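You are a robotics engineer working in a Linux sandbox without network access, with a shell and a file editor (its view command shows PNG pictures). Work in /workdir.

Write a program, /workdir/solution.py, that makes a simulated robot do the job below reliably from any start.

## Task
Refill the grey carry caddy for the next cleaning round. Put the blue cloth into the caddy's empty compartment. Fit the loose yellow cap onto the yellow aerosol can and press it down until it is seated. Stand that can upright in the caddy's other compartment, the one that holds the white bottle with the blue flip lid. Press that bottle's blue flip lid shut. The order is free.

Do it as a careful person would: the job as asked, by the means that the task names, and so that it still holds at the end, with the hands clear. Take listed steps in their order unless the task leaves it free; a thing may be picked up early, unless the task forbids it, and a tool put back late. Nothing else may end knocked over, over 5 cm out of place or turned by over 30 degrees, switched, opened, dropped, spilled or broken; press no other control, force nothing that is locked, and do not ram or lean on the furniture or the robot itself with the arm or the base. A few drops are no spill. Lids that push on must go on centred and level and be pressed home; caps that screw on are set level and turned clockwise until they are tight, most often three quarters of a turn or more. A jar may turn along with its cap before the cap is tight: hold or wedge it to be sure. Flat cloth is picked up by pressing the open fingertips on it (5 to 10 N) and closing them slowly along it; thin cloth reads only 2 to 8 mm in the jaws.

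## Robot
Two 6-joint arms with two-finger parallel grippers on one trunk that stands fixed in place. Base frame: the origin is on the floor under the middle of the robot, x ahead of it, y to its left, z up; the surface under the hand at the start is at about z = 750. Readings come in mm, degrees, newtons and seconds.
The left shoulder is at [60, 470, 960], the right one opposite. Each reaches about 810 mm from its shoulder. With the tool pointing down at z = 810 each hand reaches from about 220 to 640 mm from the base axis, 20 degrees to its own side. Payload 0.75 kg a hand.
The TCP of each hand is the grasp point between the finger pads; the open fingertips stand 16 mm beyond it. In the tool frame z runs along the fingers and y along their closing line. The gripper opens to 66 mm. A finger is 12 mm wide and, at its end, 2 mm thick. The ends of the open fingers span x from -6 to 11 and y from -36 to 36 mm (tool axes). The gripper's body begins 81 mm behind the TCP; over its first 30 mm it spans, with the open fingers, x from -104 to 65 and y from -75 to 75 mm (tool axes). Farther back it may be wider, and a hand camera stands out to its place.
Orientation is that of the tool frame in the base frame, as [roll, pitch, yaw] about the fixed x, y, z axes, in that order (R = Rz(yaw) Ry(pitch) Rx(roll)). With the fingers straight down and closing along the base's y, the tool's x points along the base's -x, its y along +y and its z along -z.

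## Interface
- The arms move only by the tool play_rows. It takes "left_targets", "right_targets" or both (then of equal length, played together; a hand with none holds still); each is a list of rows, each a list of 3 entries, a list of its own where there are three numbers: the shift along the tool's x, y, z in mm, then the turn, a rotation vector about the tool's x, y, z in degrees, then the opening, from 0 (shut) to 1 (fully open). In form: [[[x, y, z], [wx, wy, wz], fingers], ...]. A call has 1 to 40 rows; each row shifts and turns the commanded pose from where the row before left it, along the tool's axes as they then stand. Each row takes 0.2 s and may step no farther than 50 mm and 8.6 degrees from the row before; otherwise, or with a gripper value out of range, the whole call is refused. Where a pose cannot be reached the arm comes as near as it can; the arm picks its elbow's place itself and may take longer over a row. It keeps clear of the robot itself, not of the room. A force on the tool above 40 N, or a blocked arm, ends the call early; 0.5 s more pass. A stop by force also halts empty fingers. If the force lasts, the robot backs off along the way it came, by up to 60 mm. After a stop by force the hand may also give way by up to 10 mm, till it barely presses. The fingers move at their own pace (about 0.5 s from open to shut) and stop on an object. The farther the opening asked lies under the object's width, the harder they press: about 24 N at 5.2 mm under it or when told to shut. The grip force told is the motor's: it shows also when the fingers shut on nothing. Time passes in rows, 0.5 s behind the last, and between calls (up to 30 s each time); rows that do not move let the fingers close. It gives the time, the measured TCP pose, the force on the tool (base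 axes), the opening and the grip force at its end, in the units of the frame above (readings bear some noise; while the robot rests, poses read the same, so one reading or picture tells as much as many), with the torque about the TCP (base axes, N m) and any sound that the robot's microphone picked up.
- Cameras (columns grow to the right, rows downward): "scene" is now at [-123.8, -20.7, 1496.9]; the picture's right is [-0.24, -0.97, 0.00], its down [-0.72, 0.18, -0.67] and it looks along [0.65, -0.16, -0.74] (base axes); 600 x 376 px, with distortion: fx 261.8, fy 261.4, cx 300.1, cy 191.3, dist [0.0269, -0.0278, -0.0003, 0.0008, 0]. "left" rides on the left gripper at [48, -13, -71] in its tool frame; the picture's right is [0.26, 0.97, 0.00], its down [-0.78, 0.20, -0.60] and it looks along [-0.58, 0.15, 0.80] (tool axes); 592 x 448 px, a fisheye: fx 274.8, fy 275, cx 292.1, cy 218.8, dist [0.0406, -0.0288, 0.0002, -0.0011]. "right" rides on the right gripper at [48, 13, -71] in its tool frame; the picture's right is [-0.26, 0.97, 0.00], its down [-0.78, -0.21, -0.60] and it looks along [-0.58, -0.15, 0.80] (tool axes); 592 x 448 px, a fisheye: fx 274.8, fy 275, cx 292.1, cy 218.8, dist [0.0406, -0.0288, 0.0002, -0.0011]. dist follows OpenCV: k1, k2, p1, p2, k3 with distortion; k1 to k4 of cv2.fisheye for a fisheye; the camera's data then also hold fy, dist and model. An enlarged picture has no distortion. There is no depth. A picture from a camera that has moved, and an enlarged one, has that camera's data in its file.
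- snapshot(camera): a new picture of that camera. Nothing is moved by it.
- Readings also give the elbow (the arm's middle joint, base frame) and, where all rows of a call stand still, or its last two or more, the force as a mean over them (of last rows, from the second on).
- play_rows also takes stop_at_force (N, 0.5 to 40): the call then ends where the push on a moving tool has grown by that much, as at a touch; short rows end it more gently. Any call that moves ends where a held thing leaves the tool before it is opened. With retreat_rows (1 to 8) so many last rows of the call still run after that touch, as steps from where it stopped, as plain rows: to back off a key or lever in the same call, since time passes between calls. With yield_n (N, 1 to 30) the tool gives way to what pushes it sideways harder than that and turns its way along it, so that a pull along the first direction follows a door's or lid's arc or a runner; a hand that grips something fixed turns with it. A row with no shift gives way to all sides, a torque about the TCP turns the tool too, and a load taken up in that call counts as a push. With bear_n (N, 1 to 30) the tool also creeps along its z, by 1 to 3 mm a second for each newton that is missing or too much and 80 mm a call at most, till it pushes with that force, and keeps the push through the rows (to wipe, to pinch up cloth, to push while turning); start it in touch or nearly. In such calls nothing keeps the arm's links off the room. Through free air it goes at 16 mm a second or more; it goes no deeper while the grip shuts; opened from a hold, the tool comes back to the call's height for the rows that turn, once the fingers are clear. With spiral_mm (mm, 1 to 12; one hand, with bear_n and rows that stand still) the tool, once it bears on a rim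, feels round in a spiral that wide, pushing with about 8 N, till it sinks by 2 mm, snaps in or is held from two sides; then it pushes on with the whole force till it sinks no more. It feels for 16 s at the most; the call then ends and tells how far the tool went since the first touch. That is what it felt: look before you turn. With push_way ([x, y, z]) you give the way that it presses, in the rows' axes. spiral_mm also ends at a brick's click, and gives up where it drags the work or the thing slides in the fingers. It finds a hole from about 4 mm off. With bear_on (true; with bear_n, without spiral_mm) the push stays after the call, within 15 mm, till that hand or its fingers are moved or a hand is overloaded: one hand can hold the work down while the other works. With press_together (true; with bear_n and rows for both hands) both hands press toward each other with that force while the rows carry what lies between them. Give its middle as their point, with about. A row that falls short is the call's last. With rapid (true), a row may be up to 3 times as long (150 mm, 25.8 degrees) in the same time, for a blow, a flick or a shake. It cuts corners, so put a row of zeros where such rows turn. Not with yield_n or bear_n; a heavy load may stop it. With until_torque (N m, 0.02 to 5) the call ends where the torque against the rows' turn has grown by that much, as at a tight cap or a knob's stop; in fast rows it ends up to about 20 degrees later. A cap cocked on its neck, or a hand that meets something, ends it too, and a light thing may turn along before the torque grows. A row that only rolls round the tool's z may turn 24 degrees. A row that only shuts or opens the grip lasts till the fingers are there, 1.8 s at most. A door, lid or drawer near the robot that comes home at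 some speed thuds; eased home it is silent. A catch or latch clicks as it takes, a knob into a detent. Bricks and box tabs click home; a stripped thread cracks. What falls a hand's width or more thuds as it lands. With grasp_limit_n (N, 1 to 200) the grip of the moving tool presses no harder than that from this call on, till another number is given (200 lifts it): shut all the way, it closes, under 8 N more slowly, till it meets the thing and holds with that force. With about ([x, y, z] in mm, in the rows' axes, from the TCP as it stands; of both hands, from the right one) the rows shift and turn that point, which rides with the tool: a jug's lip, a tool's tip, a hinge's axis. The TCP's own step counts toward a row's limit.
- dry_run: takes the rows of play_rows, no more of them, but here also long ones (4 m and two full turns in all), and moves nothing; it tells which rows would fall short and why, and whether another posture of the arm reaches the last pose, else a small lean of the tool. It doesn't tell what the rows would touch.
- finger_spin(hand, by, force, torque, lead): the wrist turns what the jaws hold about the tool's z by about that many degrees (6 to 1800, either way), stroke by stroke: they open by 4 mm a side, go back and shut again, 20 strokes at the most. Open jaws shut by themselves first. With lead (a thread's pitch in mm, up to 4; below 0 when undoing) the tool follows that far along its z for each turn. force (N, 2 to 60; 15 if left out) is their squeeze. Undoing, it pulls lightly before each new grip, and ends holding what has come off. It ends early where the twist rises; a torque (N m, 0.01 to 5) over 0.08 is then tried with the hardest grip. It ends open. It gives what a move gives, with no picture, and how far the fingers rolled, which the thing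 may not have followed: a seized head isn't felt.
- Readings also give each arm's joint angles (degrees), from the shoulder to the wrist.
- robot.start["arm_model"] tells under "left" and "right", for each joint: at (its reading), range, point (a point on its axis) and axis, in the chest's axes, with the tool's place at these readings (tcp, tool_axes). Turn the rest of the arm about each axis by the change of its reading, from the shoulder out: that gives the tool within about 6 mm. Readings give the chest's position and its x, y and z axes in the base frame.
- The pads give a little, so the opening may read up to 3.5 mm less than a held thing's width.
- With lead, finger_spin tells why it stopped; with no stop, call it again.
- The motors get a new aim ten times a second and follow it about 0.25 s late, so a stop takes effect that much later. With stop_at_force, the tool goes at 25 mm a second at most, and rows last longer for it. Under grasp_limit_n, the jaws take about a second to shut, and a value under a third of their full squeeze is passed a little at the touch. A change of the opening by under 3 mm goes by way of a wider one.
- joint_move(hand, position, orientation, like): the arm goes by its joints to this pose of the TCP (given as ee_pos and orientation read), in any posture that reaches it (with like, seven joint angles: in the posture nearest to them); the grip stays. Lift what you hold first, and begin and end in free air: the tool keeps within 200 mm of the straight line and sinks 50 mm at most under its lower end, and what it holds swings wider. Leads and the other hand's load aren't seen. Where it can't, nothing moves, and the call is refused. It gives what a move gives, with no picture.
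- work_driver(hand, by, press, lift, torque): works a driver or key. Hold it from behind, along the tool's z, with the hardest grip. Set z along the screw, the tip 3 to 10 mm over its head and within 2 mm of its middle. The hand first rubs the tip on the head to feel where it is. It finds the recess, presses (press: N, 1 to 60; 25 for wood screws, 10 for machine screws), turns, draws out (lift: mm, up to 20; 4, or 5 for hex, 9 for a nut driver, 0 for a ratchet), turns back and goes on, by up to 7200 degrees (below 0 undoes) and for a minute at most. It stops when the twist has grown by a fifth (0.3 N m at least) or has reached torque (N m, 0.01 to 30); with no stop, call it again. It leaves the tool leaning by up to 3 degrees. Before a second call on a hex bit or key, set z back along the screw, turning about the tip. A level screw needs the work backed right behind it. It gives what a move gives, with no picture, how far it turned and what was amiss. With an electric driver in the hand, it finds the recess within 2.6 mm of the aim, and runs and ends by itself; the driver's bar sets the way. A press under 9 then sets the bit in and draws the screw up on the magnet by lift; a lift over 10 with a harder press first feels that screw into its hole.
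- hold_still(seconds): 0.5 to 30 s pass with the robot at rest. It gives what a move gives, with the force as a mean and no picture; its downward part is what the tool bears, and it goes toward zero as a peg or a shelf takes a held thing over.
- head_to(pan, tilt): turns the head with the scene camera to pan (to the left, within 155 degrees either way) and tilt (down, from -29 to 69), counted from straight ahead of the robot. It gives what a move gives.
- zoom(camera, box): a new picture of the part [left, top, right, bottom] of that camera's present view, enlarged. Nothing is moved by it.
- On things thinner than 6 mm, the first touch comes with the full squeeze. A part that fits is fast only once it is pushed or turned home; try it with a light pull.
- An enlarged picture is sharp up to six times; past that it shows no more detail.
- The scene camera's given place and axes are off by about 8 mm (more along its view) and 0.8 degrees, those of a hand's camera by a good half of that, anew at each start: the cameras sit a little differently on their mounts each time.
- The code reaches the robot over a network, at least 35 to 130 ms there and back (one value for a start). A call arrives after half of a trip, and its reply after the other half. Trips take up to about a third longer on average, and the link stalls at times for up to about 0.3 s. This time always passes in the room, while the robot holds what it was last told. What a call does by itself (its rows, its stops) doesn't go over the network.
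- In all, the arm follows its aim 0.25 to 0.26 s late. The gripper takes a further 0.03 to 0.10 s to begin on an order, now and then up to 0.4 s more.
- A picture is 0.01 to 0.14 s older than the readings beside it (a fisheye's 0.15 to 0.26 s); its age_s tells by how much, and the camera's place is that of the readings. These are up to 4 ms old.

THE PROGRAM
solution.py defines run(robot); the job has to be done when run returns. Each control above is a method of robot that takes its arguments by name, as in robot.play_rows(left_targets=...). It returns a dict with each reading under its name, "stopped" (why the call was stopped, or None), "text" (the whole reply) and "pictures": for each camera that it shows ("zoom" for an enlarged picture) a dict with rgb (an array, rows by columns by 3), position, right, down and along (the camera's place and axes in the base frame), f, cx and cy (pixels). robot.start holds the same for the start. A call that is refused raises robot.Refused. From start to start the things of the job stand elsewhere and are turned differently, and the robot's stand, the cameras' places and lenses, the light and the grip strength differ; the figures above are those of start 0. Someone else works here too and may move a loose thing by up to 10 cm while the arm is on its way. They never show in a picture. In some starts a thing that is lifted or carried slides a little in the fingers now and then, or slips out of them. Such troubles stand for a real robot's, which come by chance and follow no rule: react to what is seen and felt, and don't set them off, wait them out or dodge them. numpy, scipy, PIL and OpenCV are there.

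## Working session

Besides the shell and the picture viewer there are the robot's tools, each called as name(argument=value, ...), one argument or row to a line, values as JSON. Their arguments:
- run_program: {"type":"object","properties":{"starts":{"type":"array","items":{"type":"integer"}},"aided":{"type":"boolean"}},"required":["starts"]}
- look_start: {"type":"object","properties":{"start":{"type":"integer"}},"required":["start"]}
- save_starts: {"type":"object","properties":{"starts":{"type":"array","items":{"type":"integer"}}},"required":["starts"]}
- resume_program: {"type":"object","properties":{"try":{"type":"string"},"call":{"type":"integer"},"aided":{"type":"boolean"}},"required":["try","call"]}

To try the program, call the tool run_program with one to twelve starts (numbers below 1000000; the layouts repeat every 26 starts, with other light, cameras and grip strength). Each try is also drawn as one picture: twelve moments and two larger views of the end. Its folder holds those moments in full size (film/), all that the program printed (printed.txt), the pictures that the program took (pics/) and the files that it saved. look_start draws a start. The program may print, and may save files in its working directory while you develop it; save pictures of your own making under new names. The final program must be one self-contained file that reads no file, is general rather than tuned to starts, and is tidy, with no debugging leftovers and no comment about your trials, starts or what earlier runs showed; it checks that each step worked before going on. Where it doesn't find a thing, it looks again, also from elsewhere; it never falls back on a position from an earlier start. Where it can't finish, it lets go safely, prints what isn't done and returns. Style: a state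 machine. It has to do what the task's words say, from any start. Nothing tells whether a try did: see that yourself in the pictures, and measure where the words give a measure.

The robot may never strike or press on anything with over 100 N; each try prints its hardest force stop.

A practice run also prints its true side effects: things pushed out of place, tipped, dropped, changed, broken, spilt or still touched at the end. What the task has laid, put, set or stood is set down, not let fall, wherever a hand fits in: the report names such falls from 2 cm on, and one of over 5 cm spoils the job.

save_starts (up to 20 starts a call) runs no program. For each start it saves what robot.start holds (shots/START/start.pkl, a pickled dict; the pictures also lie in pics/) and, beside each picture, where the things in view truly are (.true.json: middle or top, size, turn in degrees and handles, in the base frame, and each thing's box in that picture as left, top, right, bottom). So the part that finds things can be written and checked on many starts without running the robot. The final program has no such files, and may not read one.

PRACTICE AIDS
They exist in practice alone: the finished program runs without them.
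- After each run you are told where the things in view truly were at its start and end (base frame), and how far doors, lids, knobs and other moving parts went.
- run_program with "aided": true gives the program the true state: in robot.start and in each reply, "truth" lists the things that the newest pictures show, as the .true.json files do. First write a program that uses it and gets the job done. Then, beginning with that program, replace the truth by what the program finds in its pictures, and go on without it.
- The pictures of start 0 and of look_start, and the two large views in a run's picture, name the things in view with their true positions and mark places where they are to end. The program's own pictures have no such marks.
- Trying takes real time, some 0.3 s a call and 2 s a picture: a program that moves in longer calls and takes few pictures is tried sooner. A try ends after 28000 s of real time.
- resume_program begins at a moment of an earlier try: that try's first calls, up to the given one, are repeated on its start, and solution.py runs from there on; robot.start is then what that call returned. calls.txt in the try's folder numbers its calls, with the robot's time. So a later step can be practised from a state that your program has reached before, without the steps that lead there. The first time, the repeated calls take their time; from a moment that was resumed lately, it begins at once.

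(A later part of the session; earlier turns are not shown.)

```bash
cd /workdir && cat src/g_job.py src/e_robot.py
```

```text
# ---------------------------------------------------------------- handling things

PARK = {"left": Pose((280, 500, 1130), tool_axes(0)), "right": Pose((250, -500, 1150), tool_axes(0))}
LOOKOUTS = {"left": [((270, 330, 1130), -35), ((340, 420, 1130), 20), ((390, 180, 1110), -90)],
            "right": [((270, -400, 1130), 10), ((340, -230, 1130), 50)]}
CLEAR_Z = {"left": 1005.0, "right": 1030.0}
GRIPS = {CAP: (31.0, TIP - UP * 7), CAPPED_CAN: (148.0, TIP - UP * 11)}
HOVER, STRIDE = 115.0, 2.5
HELD = (6, 6, 8, 4, 4, 4)
NEAR = (10, 10, 6, 1.5, 1.5, 0.01)
UPRIGHT = (8, 8, 4, 0.25, 0.25, 0.01)


def raised(arm, pose):
    """The pose, lifted until the fingertips clear everything on the table."""
    return pose.shifted(UP * max(CLEAR_Z[arm.side] - pose.place(TIP)[2], 0.0))


def backed(pose, distance):
    return pose.shifted(-pose.axis * distance)


def radial(arm, place):
    return azimuth_of(place - arm.shoulder)


def grasp_pose(shape, thing, axes):
    height, point = GRIPS[shape]
    return hand_at(thing.place(UP * height), axes, point)


def approach(arm, pose):
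    """The way from above to this pose, its last stretch along the fingers."""
    return [raised(arm, backed(pose, HOVER)), backed(pose, HOVER), pose]


class Hand(Arm):
    """An arm that handles things: `held` is the pose of what it holds (tool frame), `way_back` leads to where it
    took that from, and `way_out` is the pose by which it leaves a tight place."""

    def __init__(self, link, side):
        super().__init__(link, side)
        self.held = self.way_back = self.way_out = None

    def rise(self):
        way_out, self.way_out = self.way_out, None
        if way_out is not None:
            self.move(way_out, step=12.0)
        if self.tip[2] < CLEAR_Z[self.side] - 10:
            self.move(raised(self, self.pose), step=20.0)

    def park(self):
        self.rise()
        if self.opening < 1:
            self.set_fingers(1.0)
        if norm(self.pose.p - PARK[self.side].p) > 25:
            self.swing(PARK[self.side])

    def sink(self, aim, depth):
        """Leads the hand down past `aim` in short strides; after each, gives the push and whether the hand is held up."""
        base, heights = self.force[2], [self.pose.p[2]]
        for travel in np.arange(STRIDE, depth + 1, STRIDE):
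            if self.lead([aim.shifted(-UP * travel)], 5.0, aim.shifted(UP * (STRIDE - travel)))["stopped"]:
                raise Setback(f"the {self.side} arm was stopped on its way down")
            heights.append(self.pose.p[2])
            lag = heights[-1] - aim.p[2] + travel
            yield self.force[2] - base, len(heights) > 4 and heights[-5] - heights[-1] < STRIDE and lag > 2 * STRIDE

    def press(self, aim, depth, force):
        """Presses down past `aim`; tells whether a latch was heard or the hand came to a stand with that force."""
        return any(self.link.heard_latch() or (stalled and push > force) or push > force + 10
                   for push, stalled in self.sink(aim, depth))

    def close_in(self, shape, thing, aim, stand_off):
        """Nears the pose `aim(thing)` in stages, each steered by the hand's camera; gives the thing's pose."""
        self.swing(approach(self, aim(thing))[0])
        self.camera.calibrate()
        for distance, radius, leeway, spread in ((HOVER, 130, 40, LEANING), (stand_off, 40, 16, NEAR), (0, 20, 9, UPRIGHT)):
            seen = find(self.camera, shape, thing, radius, spread)
            if seen is None:
                raise Setback(f"the {shape.name} is not where it was seen")
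            seen = self.level_by(seen)
            shift = norm((aim(seen).p - aim(thing).p)[:2])
            if shift > leeway:
                raise Setback(f"the {shape.name} is now {shift:.0f} mm from where it was seen")
            thing, self.way_out = seen, backed(aim(seen), HOVER)
            self.settle(backed(aim(thing), distance), 3.0 if distance == HOVER else 1.5, 15.0 if distance else 9.0)
        return thing

    def take(self, shape, thing, axes, lift):
        """Grips a standing thing and lifts it."""
        def aim(pose):
            return grasp_pose(shape, pose, axes)

        thing = self.close_in(shape, thing, aim, 42 if shape is CAP else 66)
        fit = measure(self.camera, shape, thing, UPRIGHT)
        if fit.support < 0.45 or norm(aim(fit.pose).p - aim(thing).p) > 7:
            raise Setback(f"the {shape.name} is not between the fingers")
        self.settle(aim(fit.pose), 2.5)
        self.set_fingers(0.8, 2)
        self.set_fingers(0.0)
        if not self.grips():
            raise Setback(f"the fingers missed the {shape.name}")
        self.held, self.way_out = self.pose.inverse() @ fit.pose, None
        self.way_back = [self.pose.shifted(UP * lift), self.pose]
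        self.move(self.way_back[0], step=16.0)

    def grips(self):
        return abs(self.gap - 2 * CAN_RADIUS) < 4 and self.opening == 0

    def weigh_up(self, shape):
        """Measures anew, with the hand's camera, how the held thing sits in the fingers."""
        guess, self.camera.load = self.pose @ self.held, None
        if not self.grips():
            raise Setback(f"the {shape.name} has left the fingers")
        for slide in (0, 8, 16):
            fit = measure(self.camera, shape, guess.shifted(-UP * slide), HELD)
            if shape.shown_by(fit):
                self.held = self.camera.tool.inverse() @ fit.pose
                self.camera.load = shape.extent(self.held, 1.0)
                return
        raise Setback(f"the {shape.name} has shifted in the fingers")

    def let_go(self):
        self.lead([self.pose], 10.0)
        self.set_fingers(0.75)
        self.set_fingers(1.0, 3)
        self.held = self.way_back = self.camera.load = None
        self.way_out = backed(self.pose, 70.0)

    def set_down(self, pose, margin):
        """Lowers the held thing until it stands, within `margin` of this pose of the hand, and lets go."""
        above = pose.shifted(UP * margin)
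        self.move(above, step=8.0)
        if not any(stalled or push > 20 for push, stalled in self.sink(above, 2 * margin + 15)):
            raise Setback("nothing was felt under the held thing")
        self.let_go()

    def put_back(self):
        """Frees the hand: what it still holds goes back to where it was taken from."""
        if self.way_back is not None and self.grips():
            high, low = self.way_back
            self.move(self.pose.shifted(UP * max(high.p[2] + 10 - self.pose.p[2], 0)), high, step=15.0)
            self.set_down(low, 25)
        elif self.side == "left":
            self.set_fingers(1.0)
        self.held = self.way_back = self.camera.load = None


# ---------------------------------------------------------------- the robot

class Setback(Exception):
    """A step did not work out."""


class Link:
    """The robot, with its newest readings and the sounds that it has heard."""

    def __init__(self, robot):
        self.robot, self.state, self.sounds = robot, robot.start, []

    def call(self, name, **arguments):
        try:
            reply = getattr(self.robot, name)(**arguments)
        except self.robot.Refused as refusal:
            raise Setback(f"{name} was refused: {refusal}") from refusal
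        if "left_ee_pos" in reply:
            self.state = reply
        self.sounds += [line for line in reply["text"].splitlines() if line.startswith("heard")]
        return reply

    def heard_latch(self):
        return any("snap" in line or "click" in line for line in self.sounds)


class Camera:
    """Takes whole and enlarged pictures; subclasses tell where the camera truly is."""

    def __init__(self, link, name):
        picture = link.state["pictures"][name]
        self.link, self.name, self.lens, self.cast = link, name, Lens(picture), colour_cast(picture)

    def whole(self):
        picture = self.link.call("snapshot", camera=self.name)["pictures"][self.name]
        self.cast = colour_cast(picture)
        return self.view(picture)

    def close(self, points):
        """An enlarged picture that holds these points, as far as they are in sight."""
        uv, size = self.lens.project(self.pose().local(points)), self.lens.size
        low, high = np.clip(uv.min(axis=0), 0, size), np.clip(uv.max(axis=0), 0, size)
        if np.all(high - low > 0.6 * size):
            return self.whole()
        half = np.minimum(np.maximum(high - low, size / 6), size) / 2
        middle = np.clip((low + high) / 2, half, size - half)
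        box = [int(v) for v in np.concatenate([middle - half, middle + half])]
        return self.view(self.link.call("zoom", camera=self.name, box=box)["pictures"]["zoom"])


class SceneCamera(Camera):
    """The head's camera; `screen` holds the points of a thing that may stand in front of what is looked for."""

    def __init__(self, link):
        super().__init__(link, "scene")
        self.read, self.correction = camera_pose(link.state["pictures"]["scene"]), Pose(vec(0, 0, 0))
        self.screen = None

    def pose(self):
        return self.correction @ self.read

    def view(self, picture):
        self.read = camera_pose(picture)
        blind = [] if self.screen is None else [shadow(self.pose().local(self.screen))]
        return View(picture, self.cast, self.pose(), blind)

    def level_by(self, thing):
        """Corrects the camera's pose by a large thing that truly stands on the table; gives its corrected pose."""
        fix = Pose((*thing.p[:2], TABLE_Z), turn_onto(thing.axis, UP)) @ Pose(-thing.p)
        self.correction = fix @ self.correction
        return fix @ thing


class HandCamera(Camera):
    """A hand's camera; `load` holds the points (tool frame) of a held thing that hides what lies behind it."""

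    def __init__(self, link, arm):
        super().__init__(link, arm.side)
        self.arm, self.tool, self.load, self.trust = arm, arm.read, None, 0.0
        self.told_mount = self.mount = arm.read.inverse() @ camera_pose(link.state["pictures"][arm.side])

    def pose(self):
        return self.arm.pose @ self.mount

    def view(self, picture):
        self.tool = self.arm.believed(camera_pose(picture) @ self.told_mount.inverse())
        blind = finger_shadows(self.mount, self.arm.gap)
        if self.load is not None:
            blind.append(shadow(self.mount.local(self.load)))
        return View(picture, self.cast, self.tool @ self.mount, blind)

    def calibrate(self):
        """Finds where the camera sits on the hand from the look of the open fingers, unless that is well known."""
        if self.trust > 0.75:
            return
        model, origin = fingers_model(self.arm.gap), Pose(vec(0, 0, 0))
        tips = [TIP + vec(x, y, z) for x in (-20, 18) for y in (-48, 48) for z in (-8, 0)]
        views = [self.whole(), self.close(self.arm.pose.place(tips))]
        for view in views:
            view.pose, view.blind = self.told_mount, []
        shifts = np.concatenate([level_grid(14, 1) + UP * z for z in range(-16, 17, 2)])
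        guess = origin.shifted(shifts[np.argmax(outline_scores(views[0], model, origin, shifts, 1.0))])
        fit = refine(views, model, guess, (6, 6, 6, 0.4, 0.4, 0.4), (3, 2, 1, 1, 0.6), origin)
        if fit.support > max(self.trust, 0.4):
            self.mount, self.trust = fit.pose.inverse() @ self.told_mount, fit.support


class Arm:
    """One arm. Its `pose` is the read one, turned by the lean that its camera has shown the readings to miss.

    Each joint trails its command by a `sag` and by a `slack`, which friction keeps within a band."""

    BAND = vec(0.25, 1.6, 0.75, 0.2, 0.3, 0.3)

    def __init__(self, link, side):
        self.link, self.side = link, side
        model = link.robot.start["arm_model"][side]
        shoulder, elbow, wrist = (vec(*model["point"][joint]) for joint in (1, 3, 5))
        self.shoulder = shoulder + link.state["chest position"]
        self.upper, self.fore, self.hand = norm(elbow - shoulder), norm(wrist - elbow), norm(model["tcp"] - wrist)
        self.lean, self.opening = np.eye(3), 1.0
        self.command, self.sag, self.slack = self.read, np.zeros(6), np.zeros(6)
        self.camera = HandCamera(link, self)

    @property
    def read(self):
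        state = self.link.state
        return Pose(state[self.side + "_ee_pos"],
                    Rotation.from_euler("xyz", state[self.side + "_orientation"], degrees=True).as_matrix())

    @property
    def pose(self):
        return self.believed(self.read)

    @property
    def tip(self):
        return self.pose.place(TIP)

    @property
    def gap(self):
        return float(self.link.state[self.side + "_finger_gap"])

    @property
    def force(self):
        return vec(*self.link.state[self.side + "_contact_force"])

    def believed(self, read):
        return Pose(read.p, self.lean @ read.R)

    def unleaned(self, pose):
        return Pose(pose.p, self.lean.T @ pose.R)

    def level_by(self, thing):
        """Corrects the lean by a thing that was just seen and truly stands upright; gives its corrected pose."""
        about, fix = self.camera.tool.p, turn_onto(thing.axis, UP)
        self.lean = fix @ self.lean
        return Pose(about + fix @ (thing.p - about), fix @ thing.R)

    def joints(self, pose):
        """Pan, upper arm's dip, elbow's fold, forearm's roll, wrist's bend and hand's roll at this pose."""
        reach = pose.p - pose.axis * self.hand - self.shoulder
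        cosine = (reach @ reach - self.upper ** 2 - self.fore ** 2) / (2 * self.upper * self.fore)
        fold = np.arccos(np.clip(cosine, -1, 1))
        dip = -np.arctan2(reach[2], norm(reach[:2])) - np.arctan2(self.fore * np.sin(fold), self.upper + self.fore * np.cos(fold))
        pan, dip, fold = azimuth_of(reach), np.degrees(dip), np.degrees(fold)
        m = (turn(UP * pan) @ turn(LEFT * (dip + fold))).T @ pose.R @ turn(LEFT * -90)
        wrist = np.arctan2([m[1, 0], np.hypot(m[0, 1], m[0, 2]), m[0, 1]], [-m[2, 0], m[0, 0], m[0, 2]])
        return np.concatenate([[pan, dip, fold], np.degrees(wrist)])

    def links(self, joints):
        """The elbow's and the wrist's places and the tool's pose at these joint angles."""
        pan, dip, fold, roll, bend, spin = joints
        upper = turn(UP * pan) @ turn(LEFT * dip)
        fore = upper @ turn(LEFT * fold)
        axes = fore @ turn(AHEAD * roll) @ turn(LEFT * bend) @ turn(AHEAD * spin) @ turn(LEFT * 90)
        elbow = self.shoulder + upper[:, 0] * self.upper
        wrist = elbow + fore[:, 0] * self.fore
        return elbow, wrist, Pose(wrist + axes[:, 2] * self.hand, axes)

    def play(self, rows, **options):
        reply = self.link.call("play_rows", **{self.side + "_targets": rows}, **options)
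        if reply["stopped"] or "bear_n" in options:
            self.rebase()
        return reply

    def rebase(self):
        self.command, self.sag, self.slack = self.read, np.zeros(6), np.zeros(6)

    def drive(self, commands, rest=1, **options):
        """Plays the commanded poses, one a row where the limits of a row allow it."""
        rows = []
        for command in commands:
            for pose in between(self.command, command, 48.0, 8.3):
                step = self.command.inverse() @ pose
                rows.append([step.p.tolist(), turn_vector(step.R).tolist(), self.opening])
                self.command = pose
        rows += [[[0, 0, 0], [0, 0, 0], self.opening]] * rest
        for first in range(0, len(rows), 40):
            reply = self.play(rows[first:first + 40], **options)
            if reply["stopped"]:
                break
        return reply

    def lead(self, targets, step, start=None):
        """Leads the hand along straight lines through the targets, with the command ahead by the joints' lag."""
        pose, commands = self.read if start is None else self.unleaned(start), []
        angles = self.joints(pose)
        for target in targets:
            path = between(pose, self.unleaned(target), step, min(6.5, step / 3.5))
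            for pose in path:
                change = wrap(self.joints(pose) - angles)
                angles = angles + change
                self.slack = np.where(np.abs(change) * len(path) > 0.04, np.sign(change) * self.BAND / 2, self.slack)
                commands.append(self.links(angles + self.sag + self.slack)[2])
        return self.drive(commands)

    def move(self, *targets, step=30.0):
        """Moves through free air."""
        reply = self.lead(targets, step)
        if reply["stopped"]:
            raise Setback(f"the {self.side} arm was stopped: {reply['stopped']}")
        if norm(targets[-1].p - self.pose.p) > 25:
            self.rebase()
            raise Setback(f"the {self.side} arm fell short of its aim")
        self.sag = wrap(self.joints(self.command) - self.joints(self.read)) - self.slack

    def swing(self, target):
        """Travels far, turning each joint evenly, and never lower than where it begins or ends."""
        start, end = self.joints(self.read), self.joints(self.unleaned(target))
        shares = np.linspace(0, 1, 2 + int(np.abs(end - start).max() / 25))[1:-1]
        via = [self.believed(self.links(start + (end - start) * share)[2]) for share in shares]
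        lowest = min(self.pose.p[2], target.p[2])
        self.move(*[pose.shifted(UP * max(lowest - pose.p[2], 0)) for pose in via], target)

    def settle(self, target, tolerance=1.0, step=12.0, tries=4):
        """Moves until the readings are at the target."""
        for _ in range(tries):
            if norm(target.p - self.pose.p) < tolerance and norm(turn_vector(target.R @ self.pose.R.T)) < 0.6 * tolerance:
                return
            self.move(target, step=step)

    def set_fingers(self, opening, steps=1, **options):
        values = np.linspace(self.opening, opening, steps + 1)[1:]
        self.opening = float(opening)
        return self.play([[[0, 0, 0], [0, 0, 0], float(v)] for v in values], **options)


def between(start, end, step, turn_step):
    """Evenly spaced poses that lead from start to end."""
    shift, rotation = end.p - start.p, turn_vector(end.R @ start.R.T)
    count = int(np.ceil(max(norm(shift) / step, norm(rotation) / turn_step, 1.0)))
    return [Pose(start.p + shift * share, turn(rotation * share) @ start.R) for share in np.arange(1, count + 1) / count]


def hand_at(place, axes, point=TIP):
    """The tool pose with these axes that has this point of the tool frame at the place."""
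    return Pose(place - axes @ point, axes)


def carrying(held, place, azimuth):
    """The tool pose, facing this way, that stands the held thing upright at the place."""
    axes = tool_axes(azimuth)
    return hand_at(place, turn_onto(axes @ held.axis, UP) @ axes, held.p)
```

```bash
cd /workdir && cat src/a_geometry.py src/b_fit.py
```

```text
import cv2
import numpy as np
from scipy.spatial import cKDTree
from scipy.spatial.transform import Rotation

AHEAD, LEFT, UP = np.eye(3)
TABLE_Z = 750.0


# ---------------------------------------------------------------- geometry

def vec(*values):
    return np.array(values, dtype=float)


def norm(v):
    return float(np.linalg.norm(v))


def unit(v):
    return v / np.maximum(np.linalg.norm(v, axis=-1, keepdims=True), 1e-9)


def turn(rotvec):
    """Rotation matrix of a rotation vector in degrees."""
    return Rotation.from_rotvec(rotvec, degrees=True).as_matrix()


def turn_vector(matrix):
    return Rotation.from_matrix(matrix).as_rotvec(degrees=True)


def turn_onto(a, b):
    """Smallest rotation that takes direction a to direction b."""
    return turn(unit(np.cross(a, b)) * angle_between(a, b))


def angle_between(a, b):
    return float(np.degrees(np.arctan2(norm(np.cross(a, b)), np.dot(a, b))))


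def heading(azimuth):
    return vec(np.cos(np.radians(azimuth)), np.sin(np.radians(azimuth)), 0.0)


def azimuth_of(v):
    return float(np.degrees(np.arctan2(v[1], v[0])))


def wrap(angle, period=360.0):
    return (angle + period / 2) % period - period / 2


def tool_axes(azimuth, tilt=0.0):
    """Fingers down, swung by `tilt` toward `azimuth`; the hand camera looks that way too."""
    return turn(UP * azimuth) @ turn(vec(0, -tilt, 0)) @ np.diag([-1.0, 1.0, -1.0])


class Pose:
    """A place `p` and axes `R` (columns)."""

    def __init__(self, p, R=None):
        self.p = np.array(p, dtype=float)
        self.R = np.eye(3) if R is None else np.array(R, dtype=float)

    def __matmul__(self, other):
        return Pose(self.place(other.p), self.R @ other.R)

    def inverse(self):
        return Pose(-self.R.T @ self.p, self.R.T)

    def place(self, points):
        return np.asarray(points, dtype=float) @ self.R.T + self.p

    def local(self, points):
        return (np.asarray(points, dtype=float) - self.p) @ self.R

    def shifted(self, shift):
        return Pose(self.p + shift, self.R)

    @property
    def axis(self):
        return self.R[:, 2]

    @property
    def yaw(self):
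        return azimuth_of(self.R[:, 0])


# ---------------------------------------------------------------- pictures

class Lens:
    """Maps points in a camera's axes to pixels."""

    def __init__(self, picture):
        self.model, self.dist = picture.get("model"), picture.get("dist")
        self.focal = vec(picture["f"], picture.get("fy", picture["f"]))
        self.centre = vec(picture["cx"], picture["cy"])
        self.size = vec(*np.shape(picture["rgb"])[1::-1])

    def project(self, points):
        x, y, z = np.moveaxis(points, -1, 0)
        k = self.dist
        if self.model == "fisheye":
            r = np.hypot(x, y) + 1e-9
            t = np.minimum(np.arctan2(r, z), 1.4)
            scale = t * (1 + k[0] * t ** 2 + k[1] * t ** 4 + k[2] * t ** 6 + k[3] * t ** 8) / r
            a, b = x * scale, y * scale
        else:
            a, b = x / np.maximum(z, 1e-3), y / np.maximum(z, 1e-3)
            if self.model is not None:
                r2 = np.minimum(a * a + b * b, 2.2)
                scale = 1 + k[0] * r2 + k[1] * r2 ** 2 + k[4] * r2 ** 3
                a, b = (a * scale + 2 * k[2] * a * b + k[3] * (r2 + 2 * a * a),
                        b * scale + 2 * k[3] * a * b + k[2] * (r2 + 2 * b * b))
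        return np.stack([a, b], axis=-1) * self.focal + self.centre


def camera_pose(picture):
    u, _, v = np.linalg.svd(np.array([picture[k] for k in ("right", "down", "along")], dtype=float).T)
    return Pose(picture["position"], u @ v)


class View:
    """A picture, freed of its colour cast, with the pose of its camera and the cones in which that is blind."""

    def __init__(self, picture, cast=1.0, pose=None, blind=()):
        self.lens, self.blind = Lens(picture), blind
        self.pose = camera_pose(picture) if pose is None else pose
        self.rgb = cv2.GaussianBlur(np.asarray(picture["rgb"], dtype=np.float32) / np.float32(cast), (0, 0), 0.7)
        self.usable = np.ones(self.rgb.shape[:2], dtype=np.uint8)
        if self.lens.model == "fisheye":
            rows, columns = np.indices(self.usable.shape)
            self.usable[np.hypot(columns - picture["cx"], rows - picture["cy"]) > 1.09 * picture["f"]] = 0

    def project(self, points):
        return self.lens.project(self.pose.local(points))

    def sample(self, points):
        """Colours at these points, and whether each lies in the usable part of the picture."""
        uv = np.clip(self.project(points), -9.0, 9999.0).astype(np.float32)
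        flat = uv.reshape(-1, 2)
        padded = np.pad(flat, ((0, -len(flat) % 512), (0, 0))).reshape(-1, 512, 2)
        colour = cv2.remap(self.rgb, padded, None, cv2.INTER_LINEAR, borderMode=cv2.BORDER_REPLICATE)
        seen = cv2.remap(self.usable, padded, None, cv2.INTER_NEAREST)
        seen = seen.ravel()[:len(flat)].reshape(uv.shape[:-1]) > 0
        for planes in self.blind:
            seen &= (unit(self.pose.local(points)) @ planes.T).max(axis=-1) > 0.008
        return colour.reshape(-1, 3)[:len(flat)].reshape(uv.shape[:-1] + (3,)), seen


def shadow(points):
    """The planes that bound what a convex thing hides from a camera, in whose axes its points are given."""
    rays = unit(points)
    corners = rays[cv2.convexHull((rays[:, :2] / rays[:, 2:]).astype(np.float32), returnPoints=False).ravel()]
    normals = unit(np.cross(corners, np.roll(corners, 1, axis=0)))
    return -normals * np.sign(normals @ rays.mean(axis=0))[:, None]


def colour_cast(picture):
    """The colour that grey things have in this picture."""
    pixels = cv2.blur(np.asarray(picture["rgb"], dtype=np.float32), (3, 3)).reshape(-1, 3)
    top = pixels.max(axis=1)
    grey = pixels[(top > 70) & (top < 245) & (top - pixels.min(axis=1) < 0.38 * top)]
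    return np.median(grey / grey.mean(axis=1, keepdims=True), axis=0) if len(grey) > 500 else np.ones(3)


def ramp(value, low, high):
    return np.clip((value - low) / (high - low), 0.0, 1.0)


def yellowness(rgb):
    r, g, b = np.moveaxis(rgb, -1, 0)
    return ramp((np.minimum(r, g) - b) / (np.maximum(r, g) + 12.0), 0.15, 0.6)


def blueness(rgb):
    """The deep blue of the bottle's collar and lid."""
    r, g, b = np.moveaxis(rgb, -1, 0)
    return ramp((b - r) / (b + 8.0), 0.2, 0.5) * ramp((b - g) / (b + 8.0), 0.26, 0.36)


def is_cloth(rgb):
    r, g, b = np.moveaxis(rgb, -1, 0)
    return (b > 25) & (r < 0.64 * b) & (g > 0.645 * b) & (g < 0.85 * b)


def brightness(rgb):
    return np.log(rgb.mean(axis=-1) + 8.0)


# ---------------------------------------------------------------- fitting outlines to pictures

class Outline:
    """Edge points of a model: place, direction of the edge, and the side on which its colour fades."""

    def __init__(self, eye, parts):
        parts = [part for part in parts if len(part[1])]
        self.colour = np.concatenate([np.full(len(p), COLOURS.index(c)) for c, p, _, _ in parts])
        self.points = np.concatenate([p for _, p, _, _ in parts])
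        self.along = unit(np.concatenate([np.broadcast_to(t, p.shape) for _, p, t, _ in parts]))
        outward = np.concatenate([np.broadcast_to(o, p.shape) for _, p, _, o in parts])
        across = unit(np.cross(self.points - eye, self.along))
        self.across = across * np.sign(np.sum(across * outward, axis=1))[:, None]


def darkness(rgb):
    return np.clip(rgb.max(axis=-1), 0.0, 90.0) / -50.0


def contrast(rgb):
    """Marks edges that may show as any change of colour."""
    return np.zeros(rgb.shape[:-1], dtype=np.float32)


COLOURS = [yellowness, blueness, brightness, darkness, contrast]


def line(colour, start, end, outward, count):
    start, end = np.asarray(start, dtype=float), np.asarray(end, dtype=float)
    return colour, start + np.linspace(0, 1, count)[:, None] * (end - start), end - start, np.asarray(outward, float)


def arc(colour, radius, z, middle, half_angle, outward, count):
    """Part of a circle round the model's axis; `outward` is (radial, axial)."""
    a = middle + np.linspace(-half_angle, half_angle, count)
    radial = np.stack([np.cos(a), np.sin(a), 0 * a], axis=1)
    return colour, radial * radius + UP * z, np.cross(UP, radial), radial * outward[0] + UP * outward[1]


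def facing(eye, radius):
    """Middle and half width of the side of a cylinder that faces the eye."""
    return np.arctan2(eye[1], eye[0]), np.arccos(min(radius / max(np.hypot(eye[0], eye[1]), 1e-6), 1.0))


def cylinder_sides(colour, eye, radius, low, high, count, taper=0.0):
    """Both silhouette lines of a cylinder whose radius shrinks by `taper` for each mm of height."""
    middle, half = facing(eye, radius - taper * eye[2])
    if half < 0.2:
        return []
    sides = [heading(np.degrees(middle + s * half)) for s in (-1, 1)]
    return [line(colour, side * (radius - taper * low) + UP * low, side * (radius - taper * high) + UP * high,
                 side, count) for side in sides]


def rounded_edge(colour, eye, radius, top, fillet, count, slopes=(0.1, 1.7)):
    """Silhouette of a cylinder's rounded top edge, where its surface faces upward by an angle within `slopes`."""
    a = np.arctan2(eye[1], eye[0]) + np.pi + np.linspace(-np.pi, np.pi, count, endpoint=False)
    radial = np.stack([np.cos(a), np.sin(a), 0 * a], axis=1)
    core = radial * (radius - fillet) + UP * (top - fillet)
    out, up = np.sum((eye - core) * radial, axis=1), (eye - core)[:, 2]
    slope = np.arctan2(up, out) - np.where(up > 0, 1, -1) * np.arccos(np.minimum(fillet / np.hypot(out, up), 1.0))
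    keep = (slope > slopes[0]) & (slope < slopes[1])
    normal = radial * np.cos(slope)[:, None] + UP * np.sin(slope)[:, None]
    return colour, (core + normal * fillet)[keep], np.cross(UP, radial)[keep], normal[keep]


def channels(outline, rgb):
    """Each edge point's own colour measure; the first axis of `rgb` runs over the points."""
    values = np.zeros(rgb.shape[:-1], dtype=np.float32)
    for index in np.unique(outline.colour):
        values[outline.colour == index] = COLOURS[index](rgb[outline.colour == index])
    return values


def find_edges(view, pose, outline, reach):
    """Offset (mm) and strength of the model's edge near each outline point, and which points are in view."""
    points, across, along = pose.place(outline.points), outline.across @ pose.R.T, outline.along @ pose.R.T
    pixel = 1.0 / np.maximum(np.linalg.norm(view.project(points + across) - view.project(points), axis=1), 1e-3)
    step = np.maximum(0.75 * pixel, reach / 14.0)
    ticks = np.arange(-17, 18)
    grid = (points[:, None, None] + (step[:, None] * ticks)[..., None, None] * across[:, None, None]
            + (step[:, None, None, None] * vec(-2, 0, 2)[:, None]) * along[:, None, None])
    rgb, seen = view.sample(grid)
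    rgb, seen = rgb.mean(axis=2), seen.all(axis=2)
    values = channels(outline, rgb)
    fall = (values[:, :-4] + values[:, 1:-3] - values[:, 3:-1] - values[:, 4:]) / 2
    change = np.linalg.norm(np.sqrt(rgb[:, 1:-3] + 4) - np.sqrt(rgb[:, 3:-1] + 4), axis=2)
    fall = np.where((outline.colour == COLOURS.index(contrast))[:, None], 0.15 * change, fall)
    fall = np.where(seen[:, :-4] & seen[:, 4:], np.maximum(fall, 0.0), 0.0)
    response = np.sqrt(fall) * change
    distance = ticks[2:-2] * step[:, None] / np.maximum(reach, 2.5 * step)[:, None]
    best = 1 + np.argmax((response * np.exp(-distance ** 2) * (np.abs(distance) < 1.2))[:, 1:-1], axis=1)
    rows = np.arange(len(best))
    before, peak, after = (response[rows, best + i] for i in (-1, 0, 1))
    offset = (ticks[2:-2][best] + np.clip(0.5 * (after - before) / np.maximum(2 * peak - before - after, 1e-6), -1, 1))
    strength = np.where(peak >= np.maximum(before, after), fall[rows, best], 0.0)
    return offset * step, strength, seen[:, 14:21].all(axis=1), pixel


class Fit:
    """A fitted pose, the share of its visible outline that the pictures confirm, and the share that is visible."""

    def __init__(self, pose, support, visible):
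        self.pose, self.support, self.visible = pose, support, visible


def refine(views, model, pose, spread, reaches=(5, 4, 3, 2, 1.5, 1), prior=None):
    """Fits the model's outline to edges; `spread` is the prior's freedom (x, y, z in mm, three turns in degrees)."""
    prior = pose if prior is None else prior
    support = visible = 0.0
    for reach in reaches:
        found = []
        for view in views:
            eye = pose.local(view.pose.p)
            outline = Outline(eye, model(eye))
            offset, strength, seen, pixel = find_edges(view, pose, outline, reach)
            arm, across = outline.points @ pose.R.T, outline.across @ pose.R.T
            found.append((np.hstack([across, np.radians(np.cross(arm, across))]), offset,
                          np.clip(strength / 0.12 - 0.3, 0.0, 1.0) * seen, seen, pixel))
        jacobian, offset, weight, seen, pixel = (np.concatenate(column) for column in zip(*found))
        noise = np.maximum(0.8 * pixel, 0.2)
        drift = np.concatenate([pose.p - prior.p, turn_vector(pose.R @ prior.R.T)])
        stiffness = np.diag(1.0 / np.asarray(spread, dtype=float) ** 2)
        move = np.zeros(6)
        for width in (1.2, 0.9, 0.7, 0.5, 0.5):
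            error = (offset - jacobian @ move) / np.maximum(width * reach, 2.5 * noise)
            w = weight * np.maximum(1 - error ** 2, 0.0) ** 2 / (3 * noise) ** 2
            move = np.linalg.solve((jacobian.T * w) @ jacobian + stiffness, (jacobian.T * w) @ offset - stiffness @ drift)
        pose = Pose(pose.p + move[:3], turn(move[3:]) @ pose.R)
        agrees = (np.abs(offset - jacobian @ move) < np.maximum(2 * noise, 0.7)) & (weight > 0.5)
        support, visible = agrees.sum() / max(seen.sum(), 0.3 * len(seen)), seen.mean()
    return Fit(pose, support, visible)


def outline_scores(view, model, pose, shifts, width, ceiling=0.6):
    """How well the colours fall off across the outline when the model is moved by each of the shifts."""
    eye = pose.local(view.pose.p)
    outline = Outline(eye, model(eye))
    points, across = pose.place(outline.points), outline.across @ pose.R.T * width
    inner, seen = view.sample((points - across)[:, None] + shifts)
    outer, seen_too = view.sample((points + across)[:, None] + shifts)
    fall = np.clip(channels(outline, inner) - channels(outline, outer), -0.3 * ceiling, ceiling) / ceiling
    change = 0.4 * ramp(np.linalg.norm(np.sqrt(inner + 4) - np.sqrt(outer + 4), axis=2), 0.3, 2.5)
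    fall = np.where((outline.colour == COLOURS.index(contrast))[:, None], change, fall)
    seen &= seen_too
    return (fall * seen).sum(axis=0) / np.maximum(seen.sum(axis=0), 0.6 * len(points))


def level_grid(radius, step):
    ticks = np.arange(-round(radius / step), round(radius / step) + 1) * float(step)
    return np.array([(x, y, 0.0) for x in ticks for y in ticks])


def peaks(scores, places, count, apart):
    """Indices of the best scores whose places lie well apart."""
    scores, chosen = scores.copy(), []
    while len(chosen) < count and scores.max() > 0:
        chosen.append(int(np.argmax(scores)))
        scores[np.linalg.norm(places - places[chosen[-1]], axis=1) < apart] = 0
    return chosen
```

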